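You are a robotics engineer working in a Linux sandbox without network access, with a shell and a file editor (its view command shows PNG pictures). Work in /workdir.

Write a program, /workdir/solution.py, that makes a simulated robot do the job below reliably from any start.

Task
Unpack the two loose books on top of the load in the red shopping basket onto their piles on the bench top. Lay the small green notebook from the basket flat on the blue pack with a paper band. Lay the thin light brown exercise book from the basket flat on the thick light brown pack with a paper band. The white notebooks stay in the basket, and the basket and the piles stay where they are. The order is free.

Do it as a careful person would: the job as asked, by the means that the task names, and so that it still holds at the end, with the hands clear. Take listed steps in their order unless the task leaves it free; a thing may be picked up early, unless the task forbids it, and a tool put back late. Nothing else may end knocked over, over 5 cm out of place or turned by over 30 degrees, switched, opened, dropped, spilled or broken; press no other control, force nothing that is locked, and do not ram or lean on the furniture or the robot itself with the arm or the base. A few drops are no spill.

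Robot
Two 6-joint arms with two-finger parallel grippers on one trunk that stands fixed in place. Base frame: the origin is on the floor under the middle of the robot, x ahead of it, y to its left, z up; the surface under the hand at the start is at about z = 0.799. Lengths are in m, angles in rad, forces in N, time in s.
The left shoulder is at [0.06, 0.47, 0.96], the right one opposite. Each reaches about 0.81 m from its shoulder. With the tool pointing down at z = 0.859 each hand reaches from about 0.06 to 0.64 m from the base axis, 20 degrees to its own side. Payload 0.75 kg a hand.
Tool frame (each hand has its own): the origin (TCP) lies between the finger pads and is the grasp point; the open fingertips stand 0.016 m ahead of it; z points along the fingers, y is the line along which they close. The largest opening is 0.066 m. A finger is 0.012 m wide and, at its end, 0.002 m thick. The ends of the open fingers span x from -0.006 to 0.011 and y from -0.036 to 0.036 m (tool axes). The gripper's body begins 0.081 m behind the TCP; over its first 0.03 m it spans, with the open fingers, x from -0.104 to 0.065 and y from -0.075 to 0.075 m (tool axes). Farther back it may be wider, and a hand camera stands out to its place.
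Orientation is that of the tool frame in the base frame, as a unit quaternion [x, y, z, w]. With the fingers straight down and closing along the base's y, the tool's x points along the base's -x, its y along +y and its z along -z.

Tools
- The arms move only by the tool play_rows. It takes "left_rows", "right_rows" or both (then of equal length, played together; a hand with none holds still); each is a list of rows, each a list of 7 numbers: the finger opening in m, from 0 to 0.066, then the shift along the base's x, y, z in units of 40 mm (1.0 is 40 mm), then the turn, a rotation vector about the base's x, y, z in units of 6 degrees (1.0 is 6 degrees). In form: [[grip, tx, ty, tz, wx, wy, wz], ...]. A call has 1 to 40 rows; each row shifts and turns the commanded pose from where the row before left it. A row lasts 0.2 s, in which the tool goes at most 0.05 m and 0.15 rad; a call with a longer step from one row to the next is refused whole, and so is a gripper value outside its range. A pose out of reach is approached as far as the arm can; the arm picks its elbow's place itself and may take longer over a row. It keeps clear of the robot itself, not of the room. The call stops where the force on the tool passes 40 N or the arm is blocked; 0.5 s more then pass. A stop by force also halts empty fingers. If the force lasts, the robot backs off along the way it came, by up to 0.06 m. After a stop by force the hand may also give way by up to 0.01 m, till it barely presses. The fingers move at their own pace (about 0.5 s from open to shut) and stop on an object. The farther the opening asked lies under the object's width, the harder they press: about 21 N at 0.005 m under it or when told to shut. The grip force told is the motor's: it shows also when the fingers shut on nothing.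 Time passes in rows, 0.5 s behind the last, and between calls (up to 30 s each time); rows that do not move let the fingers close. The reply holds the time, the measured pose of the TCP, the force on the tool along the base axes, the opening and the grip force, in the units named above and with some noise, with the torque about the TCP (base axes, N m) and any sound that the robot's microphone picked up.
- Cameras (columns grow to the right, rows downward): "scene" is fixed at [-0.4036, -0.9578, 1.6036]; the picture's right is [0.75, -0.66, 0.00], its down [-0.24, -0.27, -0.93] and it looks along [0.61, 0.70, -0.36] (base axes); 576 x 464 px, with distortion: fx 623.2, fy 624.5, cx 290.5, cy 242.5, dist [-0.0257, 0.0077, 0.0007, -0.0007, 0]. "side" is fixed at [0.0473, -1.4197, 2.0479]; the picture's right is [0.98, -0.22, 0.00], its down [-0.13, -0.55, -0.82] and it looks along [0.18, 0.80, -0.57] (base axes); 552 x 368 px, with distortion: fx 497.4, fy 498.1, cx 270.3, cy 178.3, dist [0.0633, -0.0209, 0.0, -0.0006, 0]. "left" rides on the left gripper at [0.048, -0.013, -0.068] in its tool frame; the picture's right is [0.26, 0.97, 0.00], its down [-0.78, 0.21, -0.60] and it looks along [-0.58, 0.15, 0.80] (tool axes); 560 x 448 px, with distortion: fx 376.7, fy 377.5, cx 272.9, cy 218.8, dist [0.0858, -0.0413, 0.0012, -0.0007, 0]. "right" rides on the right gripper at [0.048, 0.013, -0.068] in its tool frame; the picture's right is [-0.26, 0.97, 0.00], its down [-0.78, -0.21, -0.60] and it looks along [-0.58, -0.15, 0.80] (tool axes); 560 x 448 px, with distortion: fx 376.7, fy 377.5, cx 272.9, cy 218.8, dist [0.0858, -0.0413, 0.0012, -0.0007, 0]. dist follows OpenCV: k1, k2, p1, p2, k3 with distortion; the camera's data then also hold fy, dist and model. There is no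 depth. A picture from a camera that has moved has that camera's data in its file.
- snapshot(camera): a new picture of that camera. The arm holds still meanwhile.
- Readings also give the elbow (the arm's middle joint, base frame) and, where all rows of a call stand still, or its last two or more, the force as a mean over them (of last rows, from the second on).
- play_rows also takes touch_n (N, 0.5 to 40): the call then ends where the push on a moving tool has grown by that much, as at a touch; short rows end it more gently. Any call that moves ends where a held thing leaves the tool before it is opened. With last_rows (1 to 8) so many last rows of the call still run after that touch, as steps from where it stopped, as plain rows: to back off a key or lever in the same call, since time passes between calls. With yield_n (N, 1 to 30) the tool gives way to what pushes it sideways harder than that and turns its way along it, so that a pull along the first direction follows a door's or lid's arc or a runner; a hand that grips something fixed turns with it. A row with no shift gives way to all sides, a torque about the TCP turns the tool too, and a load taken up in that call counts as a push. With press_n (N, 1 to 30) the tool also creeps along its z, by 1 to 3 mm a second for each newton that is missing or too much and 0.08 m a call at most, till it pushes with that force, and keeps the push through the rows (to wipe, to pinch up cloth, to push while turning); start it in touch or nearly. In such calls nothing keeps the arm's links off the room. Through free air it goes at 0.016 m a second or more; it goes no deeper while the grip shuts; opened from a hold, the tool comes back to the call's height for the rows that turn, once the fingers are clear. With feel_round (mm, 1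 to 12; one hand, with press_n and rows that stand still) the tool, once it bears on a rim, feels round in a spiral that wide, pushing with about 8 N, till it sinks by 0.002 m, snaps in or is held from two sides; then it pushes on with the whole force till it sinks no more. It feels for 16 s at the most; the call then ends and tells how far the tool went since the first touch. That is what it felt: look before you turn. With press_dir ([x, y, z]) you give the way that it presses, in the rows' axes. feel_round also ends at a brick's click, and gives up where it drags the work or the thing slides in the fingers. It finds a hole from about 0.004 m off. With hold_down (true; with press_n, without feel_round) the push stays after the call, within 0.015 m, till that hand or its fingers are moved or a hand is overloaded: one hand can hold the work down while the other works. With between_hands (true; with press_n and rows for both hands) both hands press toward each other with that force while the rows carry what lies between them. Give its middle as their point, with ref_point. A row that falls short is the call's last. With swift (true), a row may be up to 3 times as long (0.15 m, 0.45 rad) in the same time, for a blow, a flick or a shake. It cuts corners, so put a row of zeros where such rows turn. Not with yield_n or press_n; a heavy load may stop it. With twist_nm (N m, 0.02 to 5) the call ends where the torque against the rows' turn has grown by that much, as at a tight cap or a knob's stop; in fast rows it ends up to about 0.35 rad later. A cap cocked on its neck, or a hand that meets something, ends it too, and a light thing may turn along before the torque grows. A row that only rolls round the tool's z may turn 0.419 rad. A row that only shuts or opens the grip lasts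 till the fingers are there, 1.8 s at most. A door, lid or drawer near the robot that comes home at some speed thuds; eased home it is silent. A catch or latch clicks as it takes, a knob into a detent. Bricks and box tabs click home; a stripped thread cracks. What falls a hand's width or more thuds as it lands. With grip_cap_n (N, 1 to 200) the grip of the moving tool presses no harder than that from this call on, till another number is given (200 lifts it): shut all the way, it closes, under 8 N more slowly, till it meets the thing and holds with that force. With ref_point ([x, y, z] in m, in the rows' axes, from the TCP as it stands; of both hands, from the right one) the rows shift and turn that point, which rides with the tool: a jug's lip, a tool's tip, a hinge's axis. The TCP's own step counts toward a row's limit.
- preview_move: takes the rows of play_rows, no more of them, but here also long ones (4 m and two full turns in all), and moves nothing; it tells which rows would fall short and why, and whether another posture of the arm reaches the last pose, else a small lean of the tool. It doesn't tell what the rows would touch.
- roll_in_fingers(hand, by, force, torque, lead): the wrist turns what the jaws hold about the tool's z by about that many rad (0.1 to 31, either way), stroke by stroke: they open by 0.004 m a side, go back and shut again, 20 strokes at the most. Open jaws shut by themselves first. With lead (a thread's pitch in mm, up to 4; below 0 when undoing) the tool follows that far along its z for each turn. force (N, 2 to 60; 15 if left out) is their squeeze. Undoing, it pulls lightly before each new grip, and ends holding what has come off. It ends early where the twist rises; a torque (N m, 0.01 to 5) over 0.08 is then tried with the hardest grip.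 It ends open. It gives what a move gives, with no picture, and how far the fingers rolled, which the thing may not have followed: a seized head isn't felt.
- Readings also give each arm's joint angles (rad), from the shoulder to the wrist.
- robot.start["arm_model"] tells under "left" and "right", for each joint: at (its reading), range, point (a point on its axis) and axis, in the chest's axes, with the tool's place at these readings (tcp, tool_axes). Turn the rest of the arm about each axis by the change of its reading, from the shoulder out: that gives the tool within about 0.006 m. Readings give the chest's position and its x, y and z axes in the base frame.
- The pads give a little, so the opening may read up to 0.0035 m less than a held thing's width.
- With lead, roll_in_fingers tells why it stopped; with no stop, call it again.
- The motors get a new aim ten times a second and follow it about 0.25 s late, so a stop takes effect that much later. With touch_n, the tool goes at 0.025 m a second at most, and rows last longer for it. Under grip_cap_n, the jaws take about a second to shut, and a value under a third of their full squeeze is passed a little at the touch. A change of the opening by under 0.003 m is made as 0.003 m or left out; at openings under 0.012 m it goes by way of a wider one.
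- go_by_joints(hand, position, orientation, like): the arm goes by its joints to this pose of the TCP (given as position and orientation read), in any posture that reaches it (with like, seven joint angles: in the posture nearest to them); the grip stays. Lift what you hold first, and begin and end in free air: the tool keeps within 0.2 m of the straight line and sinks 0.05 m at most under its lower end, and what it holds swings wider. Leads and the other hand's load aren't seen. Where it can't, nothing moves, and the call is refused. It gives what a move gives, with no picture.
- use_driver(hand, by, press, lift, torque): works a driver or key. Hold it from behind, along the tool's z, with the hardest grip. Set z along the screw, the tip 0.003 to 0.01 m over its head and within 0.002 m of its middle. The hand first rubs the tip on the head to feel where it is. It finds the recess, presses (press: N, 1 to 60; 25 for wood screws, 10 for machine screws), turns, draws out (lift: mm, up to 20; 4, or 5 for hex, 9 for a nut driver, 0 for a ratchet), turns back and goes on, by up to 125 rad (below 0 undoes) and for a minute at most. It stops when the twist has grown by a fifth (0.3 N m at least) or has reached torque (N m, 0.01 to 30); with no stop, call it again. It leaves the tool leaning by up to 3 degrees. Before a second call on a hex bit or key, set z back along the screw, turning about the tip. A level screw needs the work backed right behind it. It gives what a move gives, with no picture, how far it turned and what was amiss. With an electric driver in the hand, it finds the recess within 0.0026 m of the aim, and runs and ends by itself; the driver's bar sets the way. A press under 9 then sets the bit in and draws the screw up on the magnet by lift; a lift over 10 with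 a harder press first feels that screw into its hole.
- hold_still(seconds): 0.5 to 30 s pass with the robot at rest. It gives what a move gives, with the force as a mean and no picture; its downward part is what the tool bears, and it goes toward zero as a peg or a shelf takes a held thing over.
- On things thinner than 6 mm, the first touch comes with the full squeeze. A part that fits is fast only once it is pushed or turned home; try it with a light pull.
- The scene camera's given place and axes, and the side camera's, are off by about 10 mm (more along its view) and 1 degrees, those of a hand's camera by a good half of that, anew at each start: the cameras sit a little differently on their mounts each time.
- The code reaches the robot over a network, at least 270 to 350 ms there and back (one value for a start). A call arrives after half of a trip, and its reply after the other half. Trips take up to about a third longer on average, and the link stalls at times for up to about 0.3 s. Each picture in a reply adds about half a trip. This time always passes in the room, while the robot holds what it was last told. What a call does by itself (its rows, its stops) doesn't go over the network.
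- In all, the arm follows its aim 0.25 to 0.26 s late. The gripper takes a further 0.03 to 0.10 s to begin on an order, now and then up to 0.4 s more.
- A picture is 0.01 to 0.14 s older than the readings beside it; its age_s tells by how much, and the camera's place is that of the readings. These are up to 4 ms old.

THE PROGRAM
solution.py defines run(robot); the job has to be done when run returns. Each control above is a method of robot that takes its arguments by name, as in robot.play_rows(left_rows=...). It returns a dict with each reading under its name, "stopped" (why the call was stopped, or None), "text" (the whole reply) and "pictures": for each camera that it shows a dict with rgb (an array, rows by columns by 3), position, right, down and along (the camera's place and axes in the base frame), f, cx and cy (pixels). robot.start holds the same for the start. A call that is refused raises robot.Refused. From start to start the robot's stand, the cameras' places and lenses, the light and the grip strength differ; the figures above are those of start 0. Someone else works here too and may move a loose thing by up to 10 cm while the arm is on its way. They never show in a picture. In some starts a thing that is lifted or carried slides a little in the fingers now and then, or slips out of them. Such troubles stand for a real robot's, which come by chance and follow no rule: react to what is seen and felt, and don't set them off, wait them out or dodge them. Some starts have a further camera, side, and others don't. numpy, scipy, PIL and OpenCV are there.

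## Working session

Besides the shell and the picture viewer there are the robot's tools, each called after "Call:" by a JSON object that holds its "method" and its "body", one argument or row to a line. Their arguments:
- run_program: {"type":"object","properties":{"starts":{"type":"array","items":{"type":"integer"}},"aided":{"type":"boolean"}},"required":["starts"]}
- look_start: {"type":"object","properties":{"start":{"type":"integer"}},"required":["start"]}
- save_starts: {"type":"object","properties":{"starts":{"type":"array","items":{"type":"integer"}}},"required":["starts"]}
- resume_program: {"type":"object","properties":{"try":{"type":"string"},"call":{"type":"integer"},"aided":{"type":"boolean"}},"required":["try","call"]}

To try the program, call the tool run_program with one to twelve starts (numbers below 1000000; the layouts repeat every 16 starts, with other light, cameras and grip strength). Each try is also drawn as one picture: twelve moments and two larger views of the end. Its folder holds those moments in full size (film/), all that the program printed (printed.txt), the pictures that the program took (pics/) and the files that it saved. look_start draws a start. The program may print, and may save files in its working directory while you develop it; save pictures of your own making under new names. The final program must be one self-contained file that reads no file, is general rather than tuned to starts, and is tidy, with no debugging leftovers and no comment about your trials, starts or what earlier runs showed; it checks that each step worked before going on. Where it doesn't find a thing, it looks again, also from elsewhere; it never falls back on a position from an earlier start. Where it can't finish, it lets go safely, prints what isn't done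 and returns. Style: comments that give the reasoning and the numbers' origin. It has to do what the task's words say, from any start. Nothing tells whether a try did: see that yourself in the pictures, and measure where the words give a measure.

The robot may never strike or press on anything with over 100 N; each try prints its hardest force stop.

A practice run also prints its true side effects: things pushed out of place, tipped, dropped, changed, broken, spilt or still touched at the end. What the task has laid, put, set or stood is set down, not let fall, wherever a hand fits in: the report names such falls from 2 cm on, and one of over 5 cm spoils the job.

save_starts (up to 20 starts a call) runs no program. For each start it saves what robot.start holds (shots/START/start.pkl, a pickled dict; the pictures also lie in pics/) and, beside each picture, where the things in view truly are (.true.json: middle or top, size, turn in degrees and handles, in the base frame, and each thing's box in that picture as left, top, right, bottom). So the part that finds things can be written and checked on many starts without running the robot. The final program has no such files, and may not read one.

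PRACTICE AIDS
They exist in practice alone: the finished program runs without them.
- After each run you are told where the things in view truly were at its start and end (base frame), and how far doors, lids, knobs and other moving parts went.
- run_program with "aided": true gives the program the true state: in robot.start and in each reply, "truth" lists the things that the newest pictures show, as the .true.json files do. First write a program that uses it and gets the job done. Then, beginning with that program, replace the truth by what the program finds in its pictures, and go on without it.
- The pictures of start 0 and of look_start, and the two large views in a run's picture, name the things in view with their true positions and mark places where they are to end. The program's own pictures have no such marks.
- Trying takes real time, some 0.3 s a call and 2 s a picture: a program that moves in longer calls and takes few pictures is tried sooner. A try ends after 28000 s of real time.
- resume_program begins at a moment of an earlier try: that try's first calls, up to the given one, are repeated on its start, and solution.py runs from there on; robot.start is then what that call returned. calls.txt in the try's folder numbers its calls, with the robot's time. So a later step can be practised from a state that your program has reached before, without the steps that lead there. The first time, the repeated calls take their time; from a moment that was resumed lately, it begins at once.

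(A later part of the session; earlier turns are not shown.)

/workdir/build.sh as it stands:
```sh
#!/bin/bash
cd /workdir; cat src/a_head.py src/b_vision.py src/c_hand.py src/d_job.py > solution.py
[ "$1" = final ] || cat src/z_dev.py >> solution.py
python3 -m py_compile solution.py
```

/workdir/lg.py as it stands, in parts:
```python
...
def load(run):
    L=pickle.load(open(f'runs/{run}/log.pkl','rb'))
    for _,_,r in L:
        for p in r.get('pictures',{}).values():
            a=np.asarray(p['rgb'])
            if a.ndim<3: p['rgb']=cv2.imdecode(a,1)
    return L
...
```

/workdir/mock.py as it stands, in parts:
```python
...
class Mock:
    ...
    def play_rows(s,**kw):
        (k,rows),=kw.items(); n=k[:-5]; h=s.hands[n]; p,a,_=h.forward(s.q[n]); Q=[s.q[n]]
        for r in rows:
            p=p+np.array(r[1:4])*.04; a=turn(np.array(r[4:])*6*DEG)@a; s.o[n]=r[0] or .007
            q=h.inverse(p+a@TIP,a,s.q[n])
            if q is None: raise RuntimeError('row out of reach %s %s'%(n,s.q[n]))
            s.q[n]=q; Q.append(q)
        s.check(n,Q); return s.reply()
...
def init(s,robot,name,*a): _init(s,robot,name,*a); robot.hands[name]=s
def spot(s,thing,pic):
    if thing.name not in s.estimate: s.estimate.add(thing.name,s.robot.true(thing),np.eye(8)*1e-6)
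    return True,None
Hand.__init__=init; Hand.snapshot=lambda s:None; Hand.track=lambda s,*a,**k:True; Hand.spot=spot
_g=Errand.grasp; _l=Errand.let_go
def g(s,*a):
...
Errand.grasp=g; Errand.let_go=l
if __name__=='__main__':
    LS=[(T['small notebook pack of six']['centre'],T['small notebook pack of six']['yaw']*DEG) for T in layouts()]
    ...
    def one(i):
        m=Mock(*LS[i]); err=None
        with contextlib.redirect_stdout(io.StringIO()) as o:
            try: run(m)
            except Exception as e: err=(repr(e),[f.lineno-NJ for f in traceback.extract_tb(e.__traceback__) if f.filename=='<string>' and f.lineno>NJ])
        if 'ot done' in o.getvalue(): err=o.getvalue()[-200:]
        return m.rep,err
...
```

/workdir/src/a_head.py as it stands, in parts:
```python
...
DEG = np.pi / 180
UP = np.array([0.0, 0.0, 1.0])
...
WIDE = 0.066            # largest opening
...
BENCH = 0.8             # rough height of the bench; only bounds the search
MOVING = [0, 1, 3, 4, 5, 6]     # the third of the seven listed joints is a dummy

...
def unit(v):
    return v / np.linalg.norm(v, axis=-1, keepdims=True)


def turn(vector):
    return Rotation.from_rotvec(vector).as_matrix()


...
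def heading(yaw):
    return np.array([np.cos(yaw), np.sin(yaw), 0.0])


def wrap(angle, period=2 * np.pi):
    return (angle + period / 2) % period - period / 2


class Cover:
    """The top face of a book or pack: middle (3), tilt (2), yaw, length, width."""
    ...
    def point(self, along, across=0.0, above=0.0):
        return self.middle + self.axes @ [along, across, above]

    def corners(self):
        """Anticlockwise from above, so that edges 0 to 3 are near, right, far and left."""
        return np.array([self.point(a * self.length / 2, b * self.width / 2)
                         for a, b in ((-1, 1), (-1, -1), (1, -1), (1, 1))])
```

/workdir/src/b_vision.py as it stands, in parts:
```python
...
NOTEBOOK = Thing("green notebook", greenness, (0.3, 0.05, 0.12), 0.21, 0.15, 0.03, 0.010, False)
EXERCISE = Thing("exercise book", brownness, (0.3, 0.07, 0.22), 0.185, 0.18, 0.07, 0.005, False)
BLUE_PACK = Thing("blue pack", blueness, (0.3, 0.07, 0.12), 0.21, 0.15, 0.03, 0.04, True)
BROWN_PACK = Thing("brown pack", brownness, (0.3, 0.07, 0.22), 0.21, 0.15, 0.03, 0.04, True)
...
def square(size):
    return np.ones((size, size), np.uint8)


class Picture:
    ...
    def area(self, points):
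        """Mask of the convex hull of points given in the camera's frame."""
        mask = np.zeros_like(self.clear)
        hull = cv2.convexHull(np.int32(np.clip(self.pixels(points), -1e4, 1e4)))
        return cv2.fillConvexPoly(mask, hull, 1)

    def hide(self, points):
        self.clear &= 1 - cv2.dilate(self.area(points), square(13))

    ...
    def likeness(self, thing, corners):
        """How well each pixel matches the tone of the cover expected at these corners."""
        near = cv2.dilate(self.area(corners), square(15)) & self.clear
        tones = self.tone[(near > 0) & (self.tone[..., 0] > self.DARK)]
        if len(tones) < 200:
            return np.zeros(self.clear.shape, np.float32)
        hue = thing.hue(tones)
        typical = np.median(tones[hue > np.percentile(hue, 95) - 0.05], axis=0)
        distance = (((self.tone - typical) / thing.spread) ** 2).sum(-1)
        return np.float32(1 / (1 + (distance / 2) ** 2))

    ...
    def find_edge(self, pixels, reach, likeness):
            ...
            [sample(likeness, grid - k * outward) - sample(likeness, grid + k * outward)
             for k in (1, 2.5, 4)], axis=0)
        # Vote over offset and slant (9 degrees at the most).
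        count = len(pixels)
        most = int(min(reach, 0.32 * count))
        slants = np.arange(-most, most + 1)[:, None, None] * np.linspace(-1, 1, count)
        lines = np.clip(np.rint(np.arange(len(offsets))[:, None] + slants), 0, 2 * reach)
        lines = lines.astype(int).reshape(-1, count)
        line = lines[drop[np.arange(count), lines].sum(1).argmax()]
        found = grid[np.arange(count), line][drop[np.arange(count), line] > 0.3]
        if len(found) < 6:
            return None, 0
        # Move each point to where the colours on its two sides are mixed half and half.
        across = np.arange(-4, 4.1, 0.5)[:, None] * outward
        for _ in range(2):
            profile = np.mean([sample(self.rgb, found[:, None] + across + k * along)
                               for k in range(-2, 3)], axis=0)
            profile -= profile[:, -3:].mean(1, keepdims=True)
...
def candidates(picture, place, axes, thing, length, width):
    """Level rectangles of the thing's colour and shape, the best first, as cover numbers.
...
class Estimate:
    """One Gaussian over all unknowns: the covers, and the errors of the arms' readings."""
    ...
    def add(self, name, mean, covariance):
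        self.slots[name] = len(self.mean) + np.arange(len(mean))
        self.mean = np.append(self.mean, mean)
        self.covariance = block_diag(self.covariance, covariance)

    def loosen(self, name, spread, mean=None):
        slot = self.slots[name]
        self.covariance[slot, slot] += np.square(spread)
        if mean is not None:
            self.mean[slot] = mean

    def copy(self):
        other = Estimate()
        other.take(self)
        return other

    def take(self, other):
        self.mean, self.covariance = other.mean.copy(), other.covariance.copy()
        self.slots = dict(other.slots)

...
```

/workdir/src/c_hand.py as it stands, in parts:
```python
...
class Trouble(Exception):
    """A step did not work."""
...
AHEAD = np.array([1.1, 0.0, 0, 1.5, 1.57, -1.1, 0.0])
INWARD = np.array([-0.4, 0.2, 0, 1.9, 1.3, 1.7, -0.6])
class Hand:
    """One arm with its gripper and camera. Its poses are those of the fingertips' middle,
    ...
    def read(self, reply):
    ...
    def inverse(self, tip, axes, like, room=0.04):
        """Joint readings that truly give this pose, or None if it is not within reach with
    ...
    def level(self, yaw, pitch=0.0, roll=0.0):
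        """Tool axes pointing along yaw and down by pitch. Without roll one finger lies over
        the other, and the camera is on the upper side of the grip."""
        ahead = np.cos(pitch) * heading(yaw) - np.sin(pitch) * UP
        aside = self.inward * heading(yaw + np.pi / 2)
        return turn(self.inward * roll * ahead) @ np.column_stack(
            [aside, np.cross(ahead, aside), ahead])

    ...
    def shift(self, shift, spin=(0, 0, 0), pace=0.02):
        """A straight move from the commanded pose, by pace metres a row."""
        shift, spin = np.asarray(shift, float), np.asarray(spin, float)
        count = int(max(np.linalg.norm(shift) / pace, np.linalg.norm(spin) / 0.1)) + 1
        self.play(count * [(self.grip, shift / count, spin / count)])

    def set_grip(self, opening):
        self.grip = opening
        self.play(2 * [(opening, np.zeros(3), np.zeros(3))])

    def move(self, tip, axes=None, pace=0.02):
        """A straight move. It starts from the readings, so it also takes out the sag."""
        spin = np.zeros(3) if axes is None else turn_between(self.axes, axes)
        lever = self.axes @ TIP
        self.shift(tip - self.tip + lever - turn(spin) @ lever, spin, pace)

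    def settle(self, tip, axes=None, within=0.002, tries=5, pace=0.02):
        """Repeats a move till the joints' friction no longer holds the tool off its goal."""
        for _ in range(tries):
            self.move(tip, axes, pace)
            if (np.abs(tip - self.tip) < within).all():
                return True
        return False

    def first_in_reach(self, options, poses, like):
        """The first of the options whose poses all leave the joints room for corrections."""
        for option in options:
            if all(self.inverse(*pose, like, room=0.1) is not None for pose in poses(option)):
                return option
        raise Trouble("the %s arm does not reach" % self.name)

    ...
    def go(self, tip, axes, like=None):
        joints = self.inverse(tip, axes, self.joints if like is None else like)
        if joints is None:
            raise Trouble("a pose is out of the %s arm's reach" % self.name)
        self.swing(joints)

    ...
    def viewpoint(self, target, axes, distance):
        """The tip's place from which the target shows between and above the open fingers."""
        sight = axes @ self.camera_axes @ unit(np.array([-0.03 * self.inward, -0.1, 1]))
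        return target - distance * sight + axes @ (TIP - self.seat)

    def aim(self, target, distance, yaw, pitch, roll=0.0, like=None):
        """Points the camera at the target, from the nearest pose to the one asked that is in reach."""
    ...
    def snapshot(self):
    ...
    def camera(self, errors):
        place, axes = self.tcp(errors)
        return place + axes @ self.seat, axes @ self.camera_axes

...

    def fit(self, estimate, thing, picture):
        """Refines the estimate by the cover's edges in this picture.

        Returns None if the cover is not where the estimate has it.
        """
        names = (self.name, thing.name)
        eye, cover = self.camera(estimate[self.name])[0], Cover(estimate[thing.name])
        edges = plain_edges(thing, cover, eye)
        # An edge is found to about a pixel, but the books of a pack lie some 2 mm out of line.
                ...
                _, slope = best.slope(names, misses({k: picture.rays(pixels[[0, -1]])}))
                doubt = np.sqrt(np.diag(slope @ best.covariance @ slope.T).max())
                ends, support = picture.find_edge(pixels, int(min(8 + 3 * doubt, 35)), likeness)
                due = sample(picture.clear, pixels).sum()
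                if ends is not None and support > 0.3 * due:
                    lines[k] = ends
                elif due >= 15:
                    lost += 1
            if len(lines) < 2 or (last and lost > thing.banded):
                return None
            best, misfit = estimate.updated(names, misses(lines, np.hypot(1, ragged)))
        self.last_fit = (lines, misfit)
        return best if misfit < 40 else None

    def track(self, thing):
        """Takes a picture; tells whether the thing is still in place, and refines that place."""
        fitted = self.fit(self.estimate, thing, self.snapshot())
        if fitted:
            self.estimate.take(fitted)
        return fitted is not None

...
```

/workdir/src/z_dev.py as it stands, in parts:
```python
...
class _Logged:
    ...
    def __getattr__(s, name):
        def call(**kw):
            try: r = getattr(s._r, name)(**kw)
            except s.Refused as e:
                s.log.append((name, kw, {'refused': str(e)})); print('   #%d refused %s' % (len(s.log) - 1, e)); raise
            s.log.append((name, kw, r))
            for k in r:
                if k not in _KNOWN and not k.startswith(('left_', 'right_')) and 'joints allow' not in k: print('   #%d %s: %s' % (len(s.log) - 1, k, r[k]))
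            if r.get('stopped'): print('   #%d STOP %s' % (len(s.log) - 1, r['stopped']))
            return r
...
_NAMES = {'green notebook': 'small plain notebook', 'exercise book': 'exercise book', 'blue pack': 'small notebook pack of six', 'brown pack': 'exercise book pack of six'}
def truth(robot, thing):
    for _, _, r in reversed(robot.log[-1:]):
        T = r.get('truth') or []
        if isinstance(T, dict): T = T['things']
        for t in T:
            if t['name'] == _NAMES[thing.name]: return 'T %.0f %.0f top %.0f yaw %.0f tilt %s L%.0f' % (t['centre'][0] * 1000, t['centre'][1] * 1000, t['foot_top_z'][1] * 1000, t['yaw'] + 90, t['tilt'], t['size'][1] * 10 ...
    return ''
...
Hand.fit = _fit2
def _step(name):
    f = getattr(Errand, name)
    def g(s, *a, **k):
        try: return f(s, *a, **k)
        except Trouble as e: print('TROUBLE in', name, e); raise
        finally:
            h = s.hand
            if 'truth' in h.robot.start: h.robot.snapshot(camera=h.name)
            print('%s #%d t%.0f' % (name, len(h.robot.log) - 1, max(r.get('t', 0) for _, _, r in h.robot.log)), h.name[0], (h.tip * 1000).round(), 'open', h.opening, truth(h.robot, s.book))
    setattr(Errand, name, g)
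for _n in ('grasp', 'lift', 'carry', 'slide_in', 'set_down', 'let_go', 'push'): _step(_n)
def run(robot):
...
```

View /workdir/v/m.png

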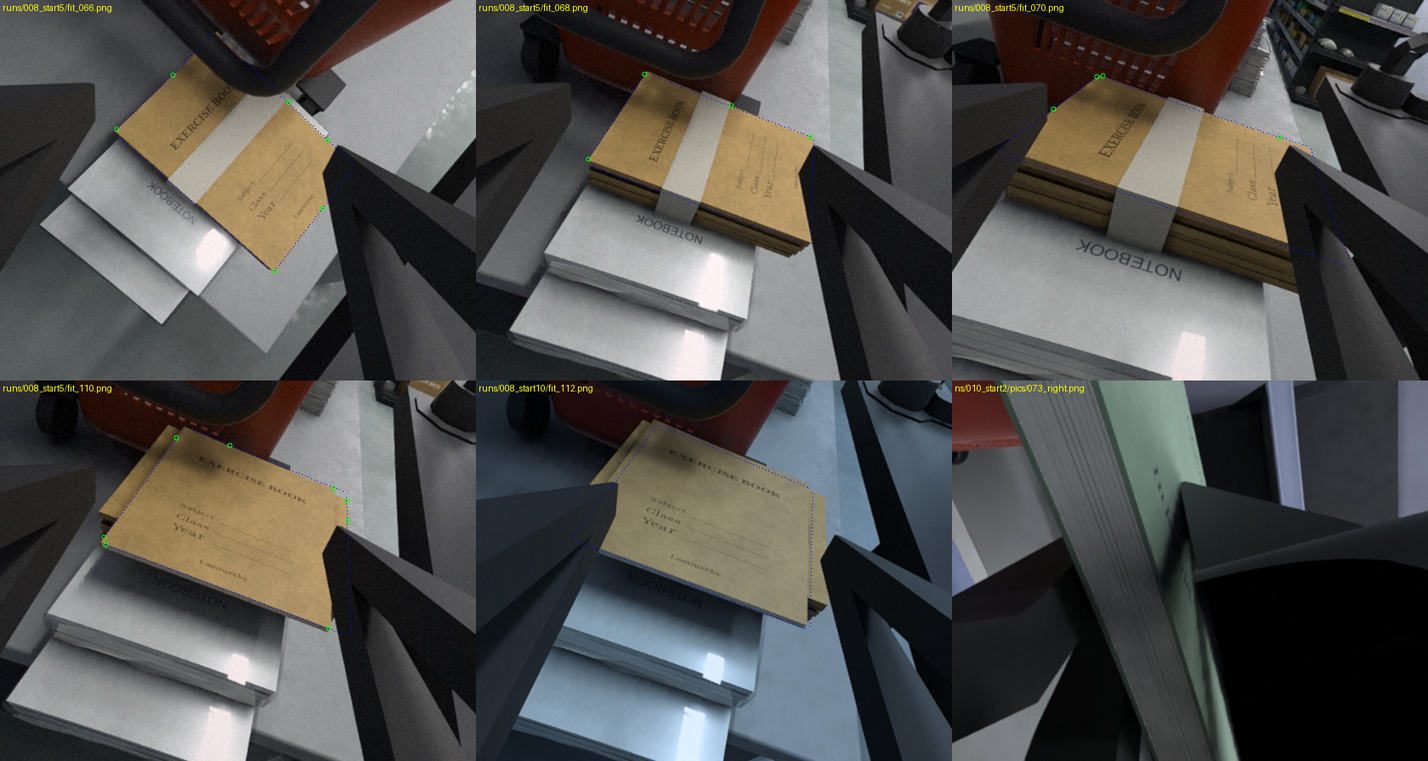

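```bash
cd /workdir && python3 - <<'EOF'
s=open('src/b_vision.py').read()
s=s.replace("near = cv2.dilate(self.area(corners), square(15)) & self.clear","near = cv2.dilate(self.area(corners), square(15))")
s=s.replace("""        line = lines[drop[np.arange(count), lines].sum(1).argmax()]
""","""        # Of two lines that are about as good, the inner one is the cover's own edge, and the
        # outer one belongs to what lies under it.
        votes = drop[np.arange(count), lines].sum(1) * (1 - 0.004 * lines.mean(1))
        line = lines[votes.argmax()]
""")
open('src/b_vision.py','w').write(s)
s=open('src/c_hand.py').read()
s=s.replace("[-0.03 * self.inward, -0.1, 1]","[-0.03 * self.inward, -0.18, 1]")
s=s.replace("def fit(self, estimate, thing, picture):","def fit(self, estimate, thing, picture, fewest=2):")
s=s.replace("if len(lines) < 2 or","if len(lines) < fewest or")
a=s.index("    def track(self")
s=s[:a]+'''    def track(self, thing, ignore=None):
        """Takes a picture; tells whether the thing is still in place, and refines that place.

        ignore holds the corners of an area in which its edges cannot be made out.
        """
        picture = self.snapshot()
        if ignore is not None:
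            place, axes = self.camera(self.estimate[self.name])
            picture.hide((ignore - place) @ axes)
        return self.adopt(self.fit(self.estimate, thing, picture, 2 if ignore is None else 1))

    def spot(self, thing):
        """Takes a picture and searches all of it; tells whether the thing was found."""
        picture = self.snapshot()
        known = thing.name in self.estimate
        size = self.estimate[thing.name][6:] if known else np.array([thing.length, thing.width])
        for numbers in candidates(picture, *self.camera(self.estimate[self.name]), thing, *size):
            if thing.length < 1.1 * thing.width:
                numbers[5] = wrap(numbers[5], np.pi / 2)
            trial = self.estimate.copy()
            if not known:
                # Sizes vary mostly by a common factor.
                trial.add(thing.name, numbers, block_diag(
                    np.zeros((6, 6)),
                    thing.doubt ** 2 * (np.outer(size, size) + 0.2 * np.diag(size ** 2))))
            trial.relocate(thing, numbers[:3], numbers[5], 0.05, 0.05)
            if self.adopt(self.fit(trial, thing, picture, fewest=3)):
                return True
        return False

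    def adopt(self, fitted):
        if fitted is not None:
            self.estimate.take(fitted)
        return fitted is not None


'''
open('src/c_hand.py','w').write(s)
s=open('src/b_vision.py').read()
s=s.replace('''    def loosen(self, name, spread, mean=None):
        slot = self.slots[name]
        self.covariance[slot, slot] += np.square(spread)
        if mean is not None:
            self.mean[slot] = mean
''','''    def loosen(self, name, spread):
        slot = self.slots[name]
        self.covariance[slot, slot] += np.square(spread)

    def relocate(self, thing, middle, yaw, doubt, height_doubt):
        """Notes that a cover now lies level at about this place."""
        self.mean[self.slots[thing.name][:6]] = [*middle, 0, 0, yaw]
        # It may have turned by as much as moves its corners half as far as its middle.
        self.loosen(thing.name, [doubt, doubt, height_doubt, 0.2 * DEG, 0.2 * DEG, 4 * doubt, 0, 0])
''')
open('src/b_vision.py','w').write(s)
s=open('src/z_dev.py').read()
s=s.replace("('grasp', 'lift', 'carry', 'slide_in', 'set_down', 'let_go', 'push')","('pinch', 'draw_out', 'lift', 'carry', 'slide_in', 'set_down', 'let_go', 'push', 'recover')")
s=s.replace("'open', h.opening, truth(h.robot, s.book))","'open', h.opening, truth(h.robot, s.book), _rel(h, s.book))")
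s=s.replace("def _step(name):","""def _rel(h, book):
    T = h.robot.log[-1][2].get('truth') or []; T = T['things'] if isinstance(T, dict) else T
    for t in T:
        if t['name'] == _NAMES[book.name] and h.grip == 0: return 'rel %s %.0f' % (((t['centre'] - h.tip) @ h.axes * 1000).round(), wrap((t['yaw'] + 90) * DEG - np.arctan2(h.axes[1, 2], h.axes[0, 2])) / DEG)
    return ''
def _step(name):""")
s=s.replace("""            if r.get('stopped')""","""            for hn in ('left', 'right'):
                if 0.003 < r.get(hn + '_opening', 1) < 0.016 and r[hn + '_finger_force'] < 15: print('   #%d DIP %s %s %s' % (len(s.log) - 1, hn, r[hn + '_opening'], r[hn + '_finger_force']))
            if r.get('stopped')""")
open('src/z_dev.py','w').write(s)
s=open('mock.py').read()
a=s.index("_g=Errand.grasp"); b=s.index("if __name__")
s=s[:a]+"""_sg=Hand.set_grip; CUR={}
_p=Errand.pinch
def p(s,*a):
    r=_p(s,*a); h=s.hand; h.held=(s.book,h.axes.T@(Cover(h.estimate[s.book.name]).corners()-h.tip).T); return r
def sg(s,o): s.held=None; return _sg(s,o)
Errand.pinch=p; Hand.set_grip=sg
"""+s[b:]
s=s.replace("    return True,None","    return True").replace("def spot(s,thing,pic):","def spot(s,thing):").replace("s.o[n]=r[0] or .007","s.o[n]=r[0] or (.0096 if n=='right' else .0046)")
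s=s.replace("if 'ot done' in o.getvalue(): err=o.getvalue()[-200:]","if 'ot done' in o.getvalue() or 'rouble' in o.getvalue(): err=o.getvalue()[-300:]")
open('mock.py','w').write(s)
EOF
cat > src/d_job.py <<'EOF'
# ---------------------------------------------------------------- the job

class Errand:
    """One hand takes one book from the basket to its pack.

    The books are wider than the grip, so they are taken by their faces where they stick out
    over the load, and set down with that end sticking out over the pack. A push on the edge
    then brings them home.
    """

    STANDOFF = 0.012    # fingertips to pack; its edge is known to about half of that
    PUSH_GAP = 0.010    # a push ends this far short of the pack, to spare it and the basket
    CENTRED = 0.015     # a book that is within this of where the push aims needs no other

    def __init__(self, hand, book, pack):
        self.hand, self.book, self.pack = hand, book, pack
        self.estimate, self.inward = hand.estimate, hand.inward
        self.place = "way"      # where the hand is: at the "load", at the "pile" or on its "way"
        self.laid = False       # the book has been let go over the pack
        self.depth = 0.0        # how far the fingers reach over the book
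        self.skew = 0.0         # yaw of the tool against the book
        self.askew = 0.0        # yaw of the book against the pack as it is set down

    @property
    def loose(self):
        """The book on the load, with its length leading away from the robot."""
        return Cover(self.estimate[self.book.name])

    @property
    def pile(self):
        """The pack, with its length leading from this arm's side towards the basket."""
        return Cover(self.estimate[self.pack.name], self.inward * np.pi / 2)

    @property
    def holding(self):
        # Half a thickness either way tells the book from nothing, and from two books.
        return self.hand.grip == 0 and -0.5 < self.hand.opening / self.book.thick - 1 < 0.4

    def check_hold(self):
        if not self.holding:
            raise Trouble("the %s is not in the grip" % self.book.name)

    # Two waypoints, nearer to the robot than the basket and higher than its load. The wrist
    # changes from one posture to the other between them.

    def to_side(self):
        self.hand.go(np.array([0.34, -self.inward * 0.47, LOAD + 0.06]),
                     self.hand.level(self.inward * 55 * DEG), INWARD)
        self.place = "way"

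    def to_middle(self):
        self.hand.go(np.array([0.29, -self.inward * 0.25, LOAD + 0.08]),
                     self.hand.level(self.inward * 10 * DEG), AHEAD)
        self.place = "way"

    # Finding

    def find_pack(self):
        """Searches this arm's side of the bench; tells whether the pack is there."""
        hand, inward = self.hand, self.inward
        self.to_side()
        for (y, yaw, pitch), x in product(((0.32, 70, 35), (0.34, 50, 50), (0.45, 70, 35)),
                                          (0.47, 0.39, 0.55)):
            hand.aim(np.array([x, -inward * y, PILES]), 0.37, inward * yaw * DEG, pitch * DEG, ON_TOP)
            before = self.estimate.copy()
            if hand.spot(self.pack) and self.measure_pack():
                break
            self.estimate.take(before)
        self.to_side()
        return self.pack.name in self.estimate

    def measure_pack(self):
        """Views from steep to flat give the pack's height, and bear out that it is one."""
        seen = 0
        for distance, aside, pitch in ((0.36, 30, 50), (0.33, 10, 20), (0.27, 10, 5)):
            yaw = self.pile.yaw - self.inward * aside * DEG
            self.hand.aim(self.pile.middle, distance, yaw, pitch * DEG, ON_TOP)
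            seen += self.hand.track(self.pack)
        return seen >= 2

    def find_book(self):
        hand, inward = self.hand, self.inward
        self.to_middle()
        for (yaw, pitch), (x, y) in product(((42, 32), (25, 42)),
                                            ((0.5, 0), (0.58, 0), (0.48, 0.1), (0.48, -0.1))):
            hand.aim(np.array([x, y, LOAD]), 0.33, inward * yaw * DEG, pitch * DEG)
            if hand.spot(self.book):
                return
        raise Trouble("the %s is not to be seen on the load" % self.book.name)

    def confirm(self):
        if not self.hand.track(self.book):
            raise Trouble("the %s is not where it was" % self.book.name)

    # Picking up

    def at_edge(self, depth, above, aside=0.0):
        """A point that far in from the middle of the book's near edge."""
        return self.loose.point(depth - self.loose.length / 2, -self.inward * aside, above)

    def approach(self):
        """Comes up to the book's near edge, and looks on the way whether it is still there."""
        hand, inward = self.hand, self.inward
        hand.aim(self.loose.point(-0.03), 0.23, self.loose.yaw + inward * 33 * DEG, 25 * DEG)
        self.confirm()
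        # Square on is best, but a tool that points more along the arm reaches farther.
        angles = inward * DEG * np.arange(0, 31, 3)
        self.skew = hand.first_in_reach(
            angles, lambda skew: (self.at_edge(0.03, 0.06), hand.level(self.loose.yaw + skew)), AHEAD)
        self.askew = hand.first_in_reach(-angles, lambda askew: self.laying(0.06, 0, askew), INWARD)
        hand.go(self.at_edge(-0.05, 0.04, 0.03), hand.level(self.loose.yaw + inward * 13 * DEG))
        self.confirm()
        self.place = "load"
        hand.settle(self.at_edge(-0.03, 0.012), hand.level(self.loose.yaw + self.skew), within=0.004)
        self.confirm()

    def pinch(self, depths):
        """Slides the fingers over and under the book's edge, by these stages, and shuts them."""
        hand, thick = self.hand, self.book.thick
        # The basket's rim is close below, so most of the play goes above the book.
        hand.grip = thick + 0.018
        above = hand.grip / 2 - thick - (0.002 + 0.3 * thick)
        for self.depth in depths:
            hand.settle(self.at_edge(self.depth, above), hand.level(self.loose.yaw + self.skew),
                        within=np.array([0.002, 0.004, 0.0015]), pace=0.008, tries=3)
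        hand.set_grip(0)
        self.check_hold()

    def draw_out(self, distance):
        """Lifts the book clear of what lies under it, and sets it down that much nearer."""
        hand, cover = self.hand, self.loose
        hand.move(self.at_edge(self.depth, 0.012), pace=0.005)
        hand.settle(self.at_edge(self.depth - distance, 0.012), within=0.003, pace=0.008)
        hand.settle(self.at_edge(self.depth - distance, -self.book.thick / 2), pace=0.005, tries=2)
        self.check_hold()
        hand.set_grip(self.book.thick + 0.014)
        self.estimate.relocate(self.book, cover.point(-distance), cover.yaw, 0.004, 0)

    def lift(self):
        self.hand.shift(0.02 * UP, pace=0.006)
        self.hand.shift(0.04 * UP, pace=0.01)
        self.check_hold()

    def pick_up(self):
        """Only some 3 cm of a book stick out, and held by so little its weight levers the
        fingers apart. So it is drawn out first and then taken nearer to its middle: at 0.3 of
        its length, with which it still lies safely when it is let go."""
        self.find_book()
        self.approach()
        shallow, deep = 0.015 + 1.2 * self.book.thick, 0.3 * self.loose.length
        self.pinch((-0.02, -0.008, 0.008, shallow))
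        self.draw_out(deep - shallow)
        self.pinch(((shallow + deep) / 2, deep))
        self.lift()

    # Laying down

    def laying(self, above, outward, askew):
        """The pose that holds the book that far above its place on the pack, with the whole arm
        swung outward about its base. Moving in by that joint alone keeps the height steady."""
        hand, pile = self.hand, self.pile
        tip = pile.point(-pile.length / 2 - self.STANDOFF, 0, above + self.book.thick / 2)
        tip -= hand.shoulder
        swing = turn(-self.inward * outward / np.linalg.norm(tip[:2]) * UP)
        return hand.shoulder + swing @ tip, swing @ hand.level(pile.yaw + self.skew + askew)

    def carry(self):
        self.to_middle()
        self.check_hold()
        self.to_side()
        self.check_hold()

    def slide_in(self):
        """The basket's rim and handle hang over the inner half of the pack. So the book comes
        down with its far end over the outer third, and goes in under them 2 cm high."""
        hand = self.hand
        outward = self.loose.length - self.depth - self.STANDOFF - self.pile.length / 4
        hand.go(*self.laying(0.15, outward + 0.02, self.askew - self.inward * 10 * DEG))
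        self.check_hold()
        self.place = "pile"
        hand.move(*self.laying(0.05, outward, self.askew))
        for share in (1, 0.5, 0):
            hand.settle(*self.laying(0.02, share * outward, self.askew), within=0.003, pace=0.01)
        self.check_hold()

    def set_down(self):
        self.hand.settle(*self.laying(-0.002, 0, self.askew), pace=0.005, tries=2)

    def let_go(self):
        hand, pile, thick = self.hand, self.pile, self.book.thick
        yaw = pile.yaw + self.askew
        middle = hand.tip + (self.loose.length / 2 - self.depth) * heading(yaw)
        self.estimate.relocate(self.book, [*middle[:2], pile.middle[2] + thick], yaw, 0.015, 0.004)
        self.laid = True
        # The next pack down may be close under the lower finger, so it opens only a little.
        hand.set_grip(thick + 0.016)
        hand.move(*self.laying(0.002, self.depth + 0.03, self.askew), pace=0.01)
        hand.grip = WIDE
        hand.move(*self.laying(0.06, self.depth + 0.045, self.askew))

    def look_at_laid(self):
        """Finds the book on the pack; returns how far its near edge still has to go."""
        pile, ignore = self.pile, None
        if self.book.hue is self.pack.hue:
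            ignore = pile.corners() + 0.01 * heading(pile.yaw) * [[1], [1], [0], [0]]
        for distance, aside, pitch in ((0.30, 10, 20), (0.36, 30, 45), (0.33, 35, 20)):
            self.hand.aim(pile.point(-0.04), distance, pile.yaw - self.inward * aside * DEG,
                          pitch * DEG, ON_TOP)
            if self.hand.track(self.book, ignore):
                return
        raise Trouble("the %s is not seen lying on the %s" % (self.book.name, self.pack.name))

    def push(self, start, end, across, above):
        """Pushes the book's edge with both open fingertips, which also squares it."""
        hand, pile = self.hand, self.pile
        # Pitched by 20 degrees, the fingers' lower flanks and the camera bracket clear the pile.
        axes = hand.level(pile.yaw, 20 * DEG, ON_TOP)
        before = pile.point(start - 0.02, across, above)
        hand.go(before + 0.05 * UP, axes)
        self.place = "pile"
        hand.settle(before, axes, within=0.003)
        for along in np.linspace(start, end, 3)[1:]:
            hand.settle(pile.point(along, across, above), axes, within=0.003, tries=2, pace=0.006)
        length = self.loose.length
        self.estimate.relocate(self.book, pile.point(end + length / 2, across, above + self.book.thick / 2),
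                               pile.yaw, 0.012, 0)
        hand.move(pile.point(end - 0.025, across, above + 0.01), pace=0.01)
        hand.shift(0.05 * UP)

    def square_up(self):
        for pushes in range(4):
            self.look_at_laid()
            pile, cover = self.pile, self.loose
            along, across, above = (cover.middle - pile.middle) @ pile.axes
            start = along - cover.length / 2
            end = -max(cover.length / 2, pile.length / 2 + self.PUSH_GAP)
            if end - start < self.CENTRED or pushes == 3:
                return np.hypot(along, across)
            self.push(start, end, across, above - self.book.thick / 2)

    # The whole errand

    def recover(self):
        """Gets the hand out into free air. A book that it holds over the load is put down."""
        hand = self.hand
        back = -unit(hand.axes[:, 2] * [1, 1, 0])
        if self.place == "load":
            if self.holding:
                hand.settle(self.at_edge(self.depth, -self.book.thick / 2), pace=0.008, tries=2)
            hand.grip = max(hand.grip, self.book.thick + 0.024)
            hand.shift(0.008 * UP, pace=0.003)
            hand.shift(0.09 * back + 0.015 * UP, pace=0.01)
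            hand.shift(0.05 * UP)
            self.to_middle()
        elif self.place == "pile":
            hand.shift(0.05 * back + 0.005 * UP, pace=0.01)
            hand.go(*self.laying(0.03, 0.12, self.askew))
            hand.go(*self.laying(0.15, 0.14, self.askew - self.inward * 10 * DEG))
            self.to_side()
        if not self.holding:
            hand.set_grip(WIDE)

    def run(self):
        for _ in range(4):
            try:
                if not self.laid:
                    if not self.holding:
                        self.pick_up()
                    self.carry()
                    self.slide_in()
                    self.set_down()
                    self.let_go()
                off = self.square_up()
                self.to_side()
                print("The %s lies on the %s, %.0f mm off its middle."
                      % (self.book.name, self.pack.name, 1000 * off))
                return
            except Trouble as trouble:
                print("Trouble: %s." % trouble)
                self.recover()
        raise Trouble("gave up")


def run(robot):
    estimate = Estimate()
    hands = [Hand(robot, name, estimate) for name in ("right", "left")]
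    # The notebook lies on the exercise book, so it goes first.
    for book, pack in ((NOTEBOOK, BLUE_PACK), (EXERCISE, BROWN_PACK)):
        try:
            for hand in hands:
                errand = Errand(hand, book, pack)
                if errand.find_pack():
                    hands.sort(key=lambda other: other is hand)
                    errand.run()
                    break
            else:
                raise Trouble("the %s is not to be seen" % pack.name)
        except Trouble as trouble:
            print("Not done: the %s is not on the %s (%s)." % (book.name, pack.name, trouble))
EOF
python3 - <<'EOF'
s=open('/workdir/src/a_head.py').read()
s=s.replace("MOVING =","LOAD = BENCH + 0.39\nPILES = BENCH + 0.13\nON_TOP = np.pi / 2\nMOVING =")
open('/workdir/src/a_head.py','w').write(s)
s=open('/workdir/src/c_hand.py').read()
s=s.replace('''    def first_in_reach(self, options, poses, like):
        """The first of the options whose poses all leave the joints room for corrections."""''','''    def first_in_reach(self, options, pose, like):
        """The first of the options whose pose leaves the joints room for corrections."""''')
s=s.replace("if all(self.inverse(*pose, like, room=0.1) is not None for pose in poses(option)):","if self.inverse(*pose(option), like, room=0.1) is not None:")
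open('/workdir/src/c_hand.py','w').write(s)
EOF
OMP_NUM_THREADS=1 python3 mock.py 24; bash build.sh
```

```text
layout 39 [ 0.47 -0.27  0.93] -8 The green notebook lies on the blue pack, 10 mm off its middle.
Trouble: a pose is out of the left arm's reach.

r self.hand.go(np.array([0.29, -self.inward  | wrist 0.10 big 3.1
r hand.settle(self.at_edge(self.depth, above | finger-rim 4(39)
r hand.set_grip(0) | finger-rim 13(39)
r hand.move(self.at_edge(self.depth, 0.012), | finger-rim 13(39) book-load 16(7)
r hand.settle(self.at_edge(self.depth - dist | finger-rim 24(39)
r hand.settle(self.at_edge(self.depth - dist | book-load 12(21)
r hand.set_grip(self.book.thick + 0.014) | finger-rim 23(39)
r hand.settle(self.at_edge(self.depth, above | finger-rim 4(39)
r hand.set_grip(0) | finger-rim 13(39)
r self.hand.shift(0.02 * UP, pace=0.006) | finger-rim 13(39) book-load 16(7)
r self.hand.go(np.array([0.34, -self.inward  | tilt 4 wrist 0.10 big 3.1
r hand.settle(*self.laying(0.02, share * out | finger-blue 21(39)
r self.hand.settle(*self.laying(-0.002, 0, s | finger-blue 10(39) book-blue 4(39)
r hand.set_grip(thick + 0.016) | finger-blue 10(39)
r hand.move(*self.laying(0.002, self.depth + | finger-blue 10(39)
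r hand.settle(pile.point(along, across, abov | finger-blue 12(39)
r hand.move(pile.point(end - 0.025, across,  | finger-blue 12(39)
l self.hand.go(np.array([0.29, -self.inward  | wrist 0.10 big 3.1
l hand.settle(self.at_edge(-0.03, 0.012), ha | finger-rim 17(20)
l hand.settle(self.at_edge(self.depth, above | finger-rim 1(39) finger-load 21(20)
l hand.set_grip(0) | finger-rim 3(20) finger-load 22(20)
l hand.move(self.at_edge(self.depth, 0.012), | finger-rim 3(20) finger-load 22(20) book-rim 19(9) book-load 6(9)
l hand.settle(self.at_edge(self.depth - dist | finger-rim 11(17) book-load 15(20)
l hand.settle(self.at_edge(self.depth - dist | finger-rim 14(20) book-rim 14(29) book-load 1(29)
l hand.set_grip(self.book.thick + 0.014) | finger-rim 8(20)
l hand.settle(self.at_edge(self.depth, above | finger-rim 1(39) finger-load 21(20)
l hand.set_grip(0) | finger-rim 3(20) finger-load 22(20)
l self.hand.shift(0.02 * UP, pace=0.006) | finger-rim 3(20) finger-load 22(20) book-rim 19(29) book-load 6(29)
l self.hand.shift(0.04 * UP, pace=0.01) | finger-rim 21(17)
l self.hand.go(np.array([0.34, -self.inward  | tilt 4 wrist 0.10 big 3.1
l hand.settle(*self.laying(0.02, share * out | finger-brown 22(17) book-pull 23(39) book-brown 19(17)
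l self.hand.settle(*self.laying(-0.002, 0, s | finger-brown 11(17) book-pull 23(39) book-brown -3(17)
l hand.set_grip(thick + 0.016) | finger-brown 3(30)
l hand.move(*self.laying(0.002, self.depth + | finger-brown 3(30)
l hand.settle(pile.point(along, across, abov | finger-brown 24(28)
l hand.move(pile.point(end - 0.025, across,  | finger-brown 24(28)
```

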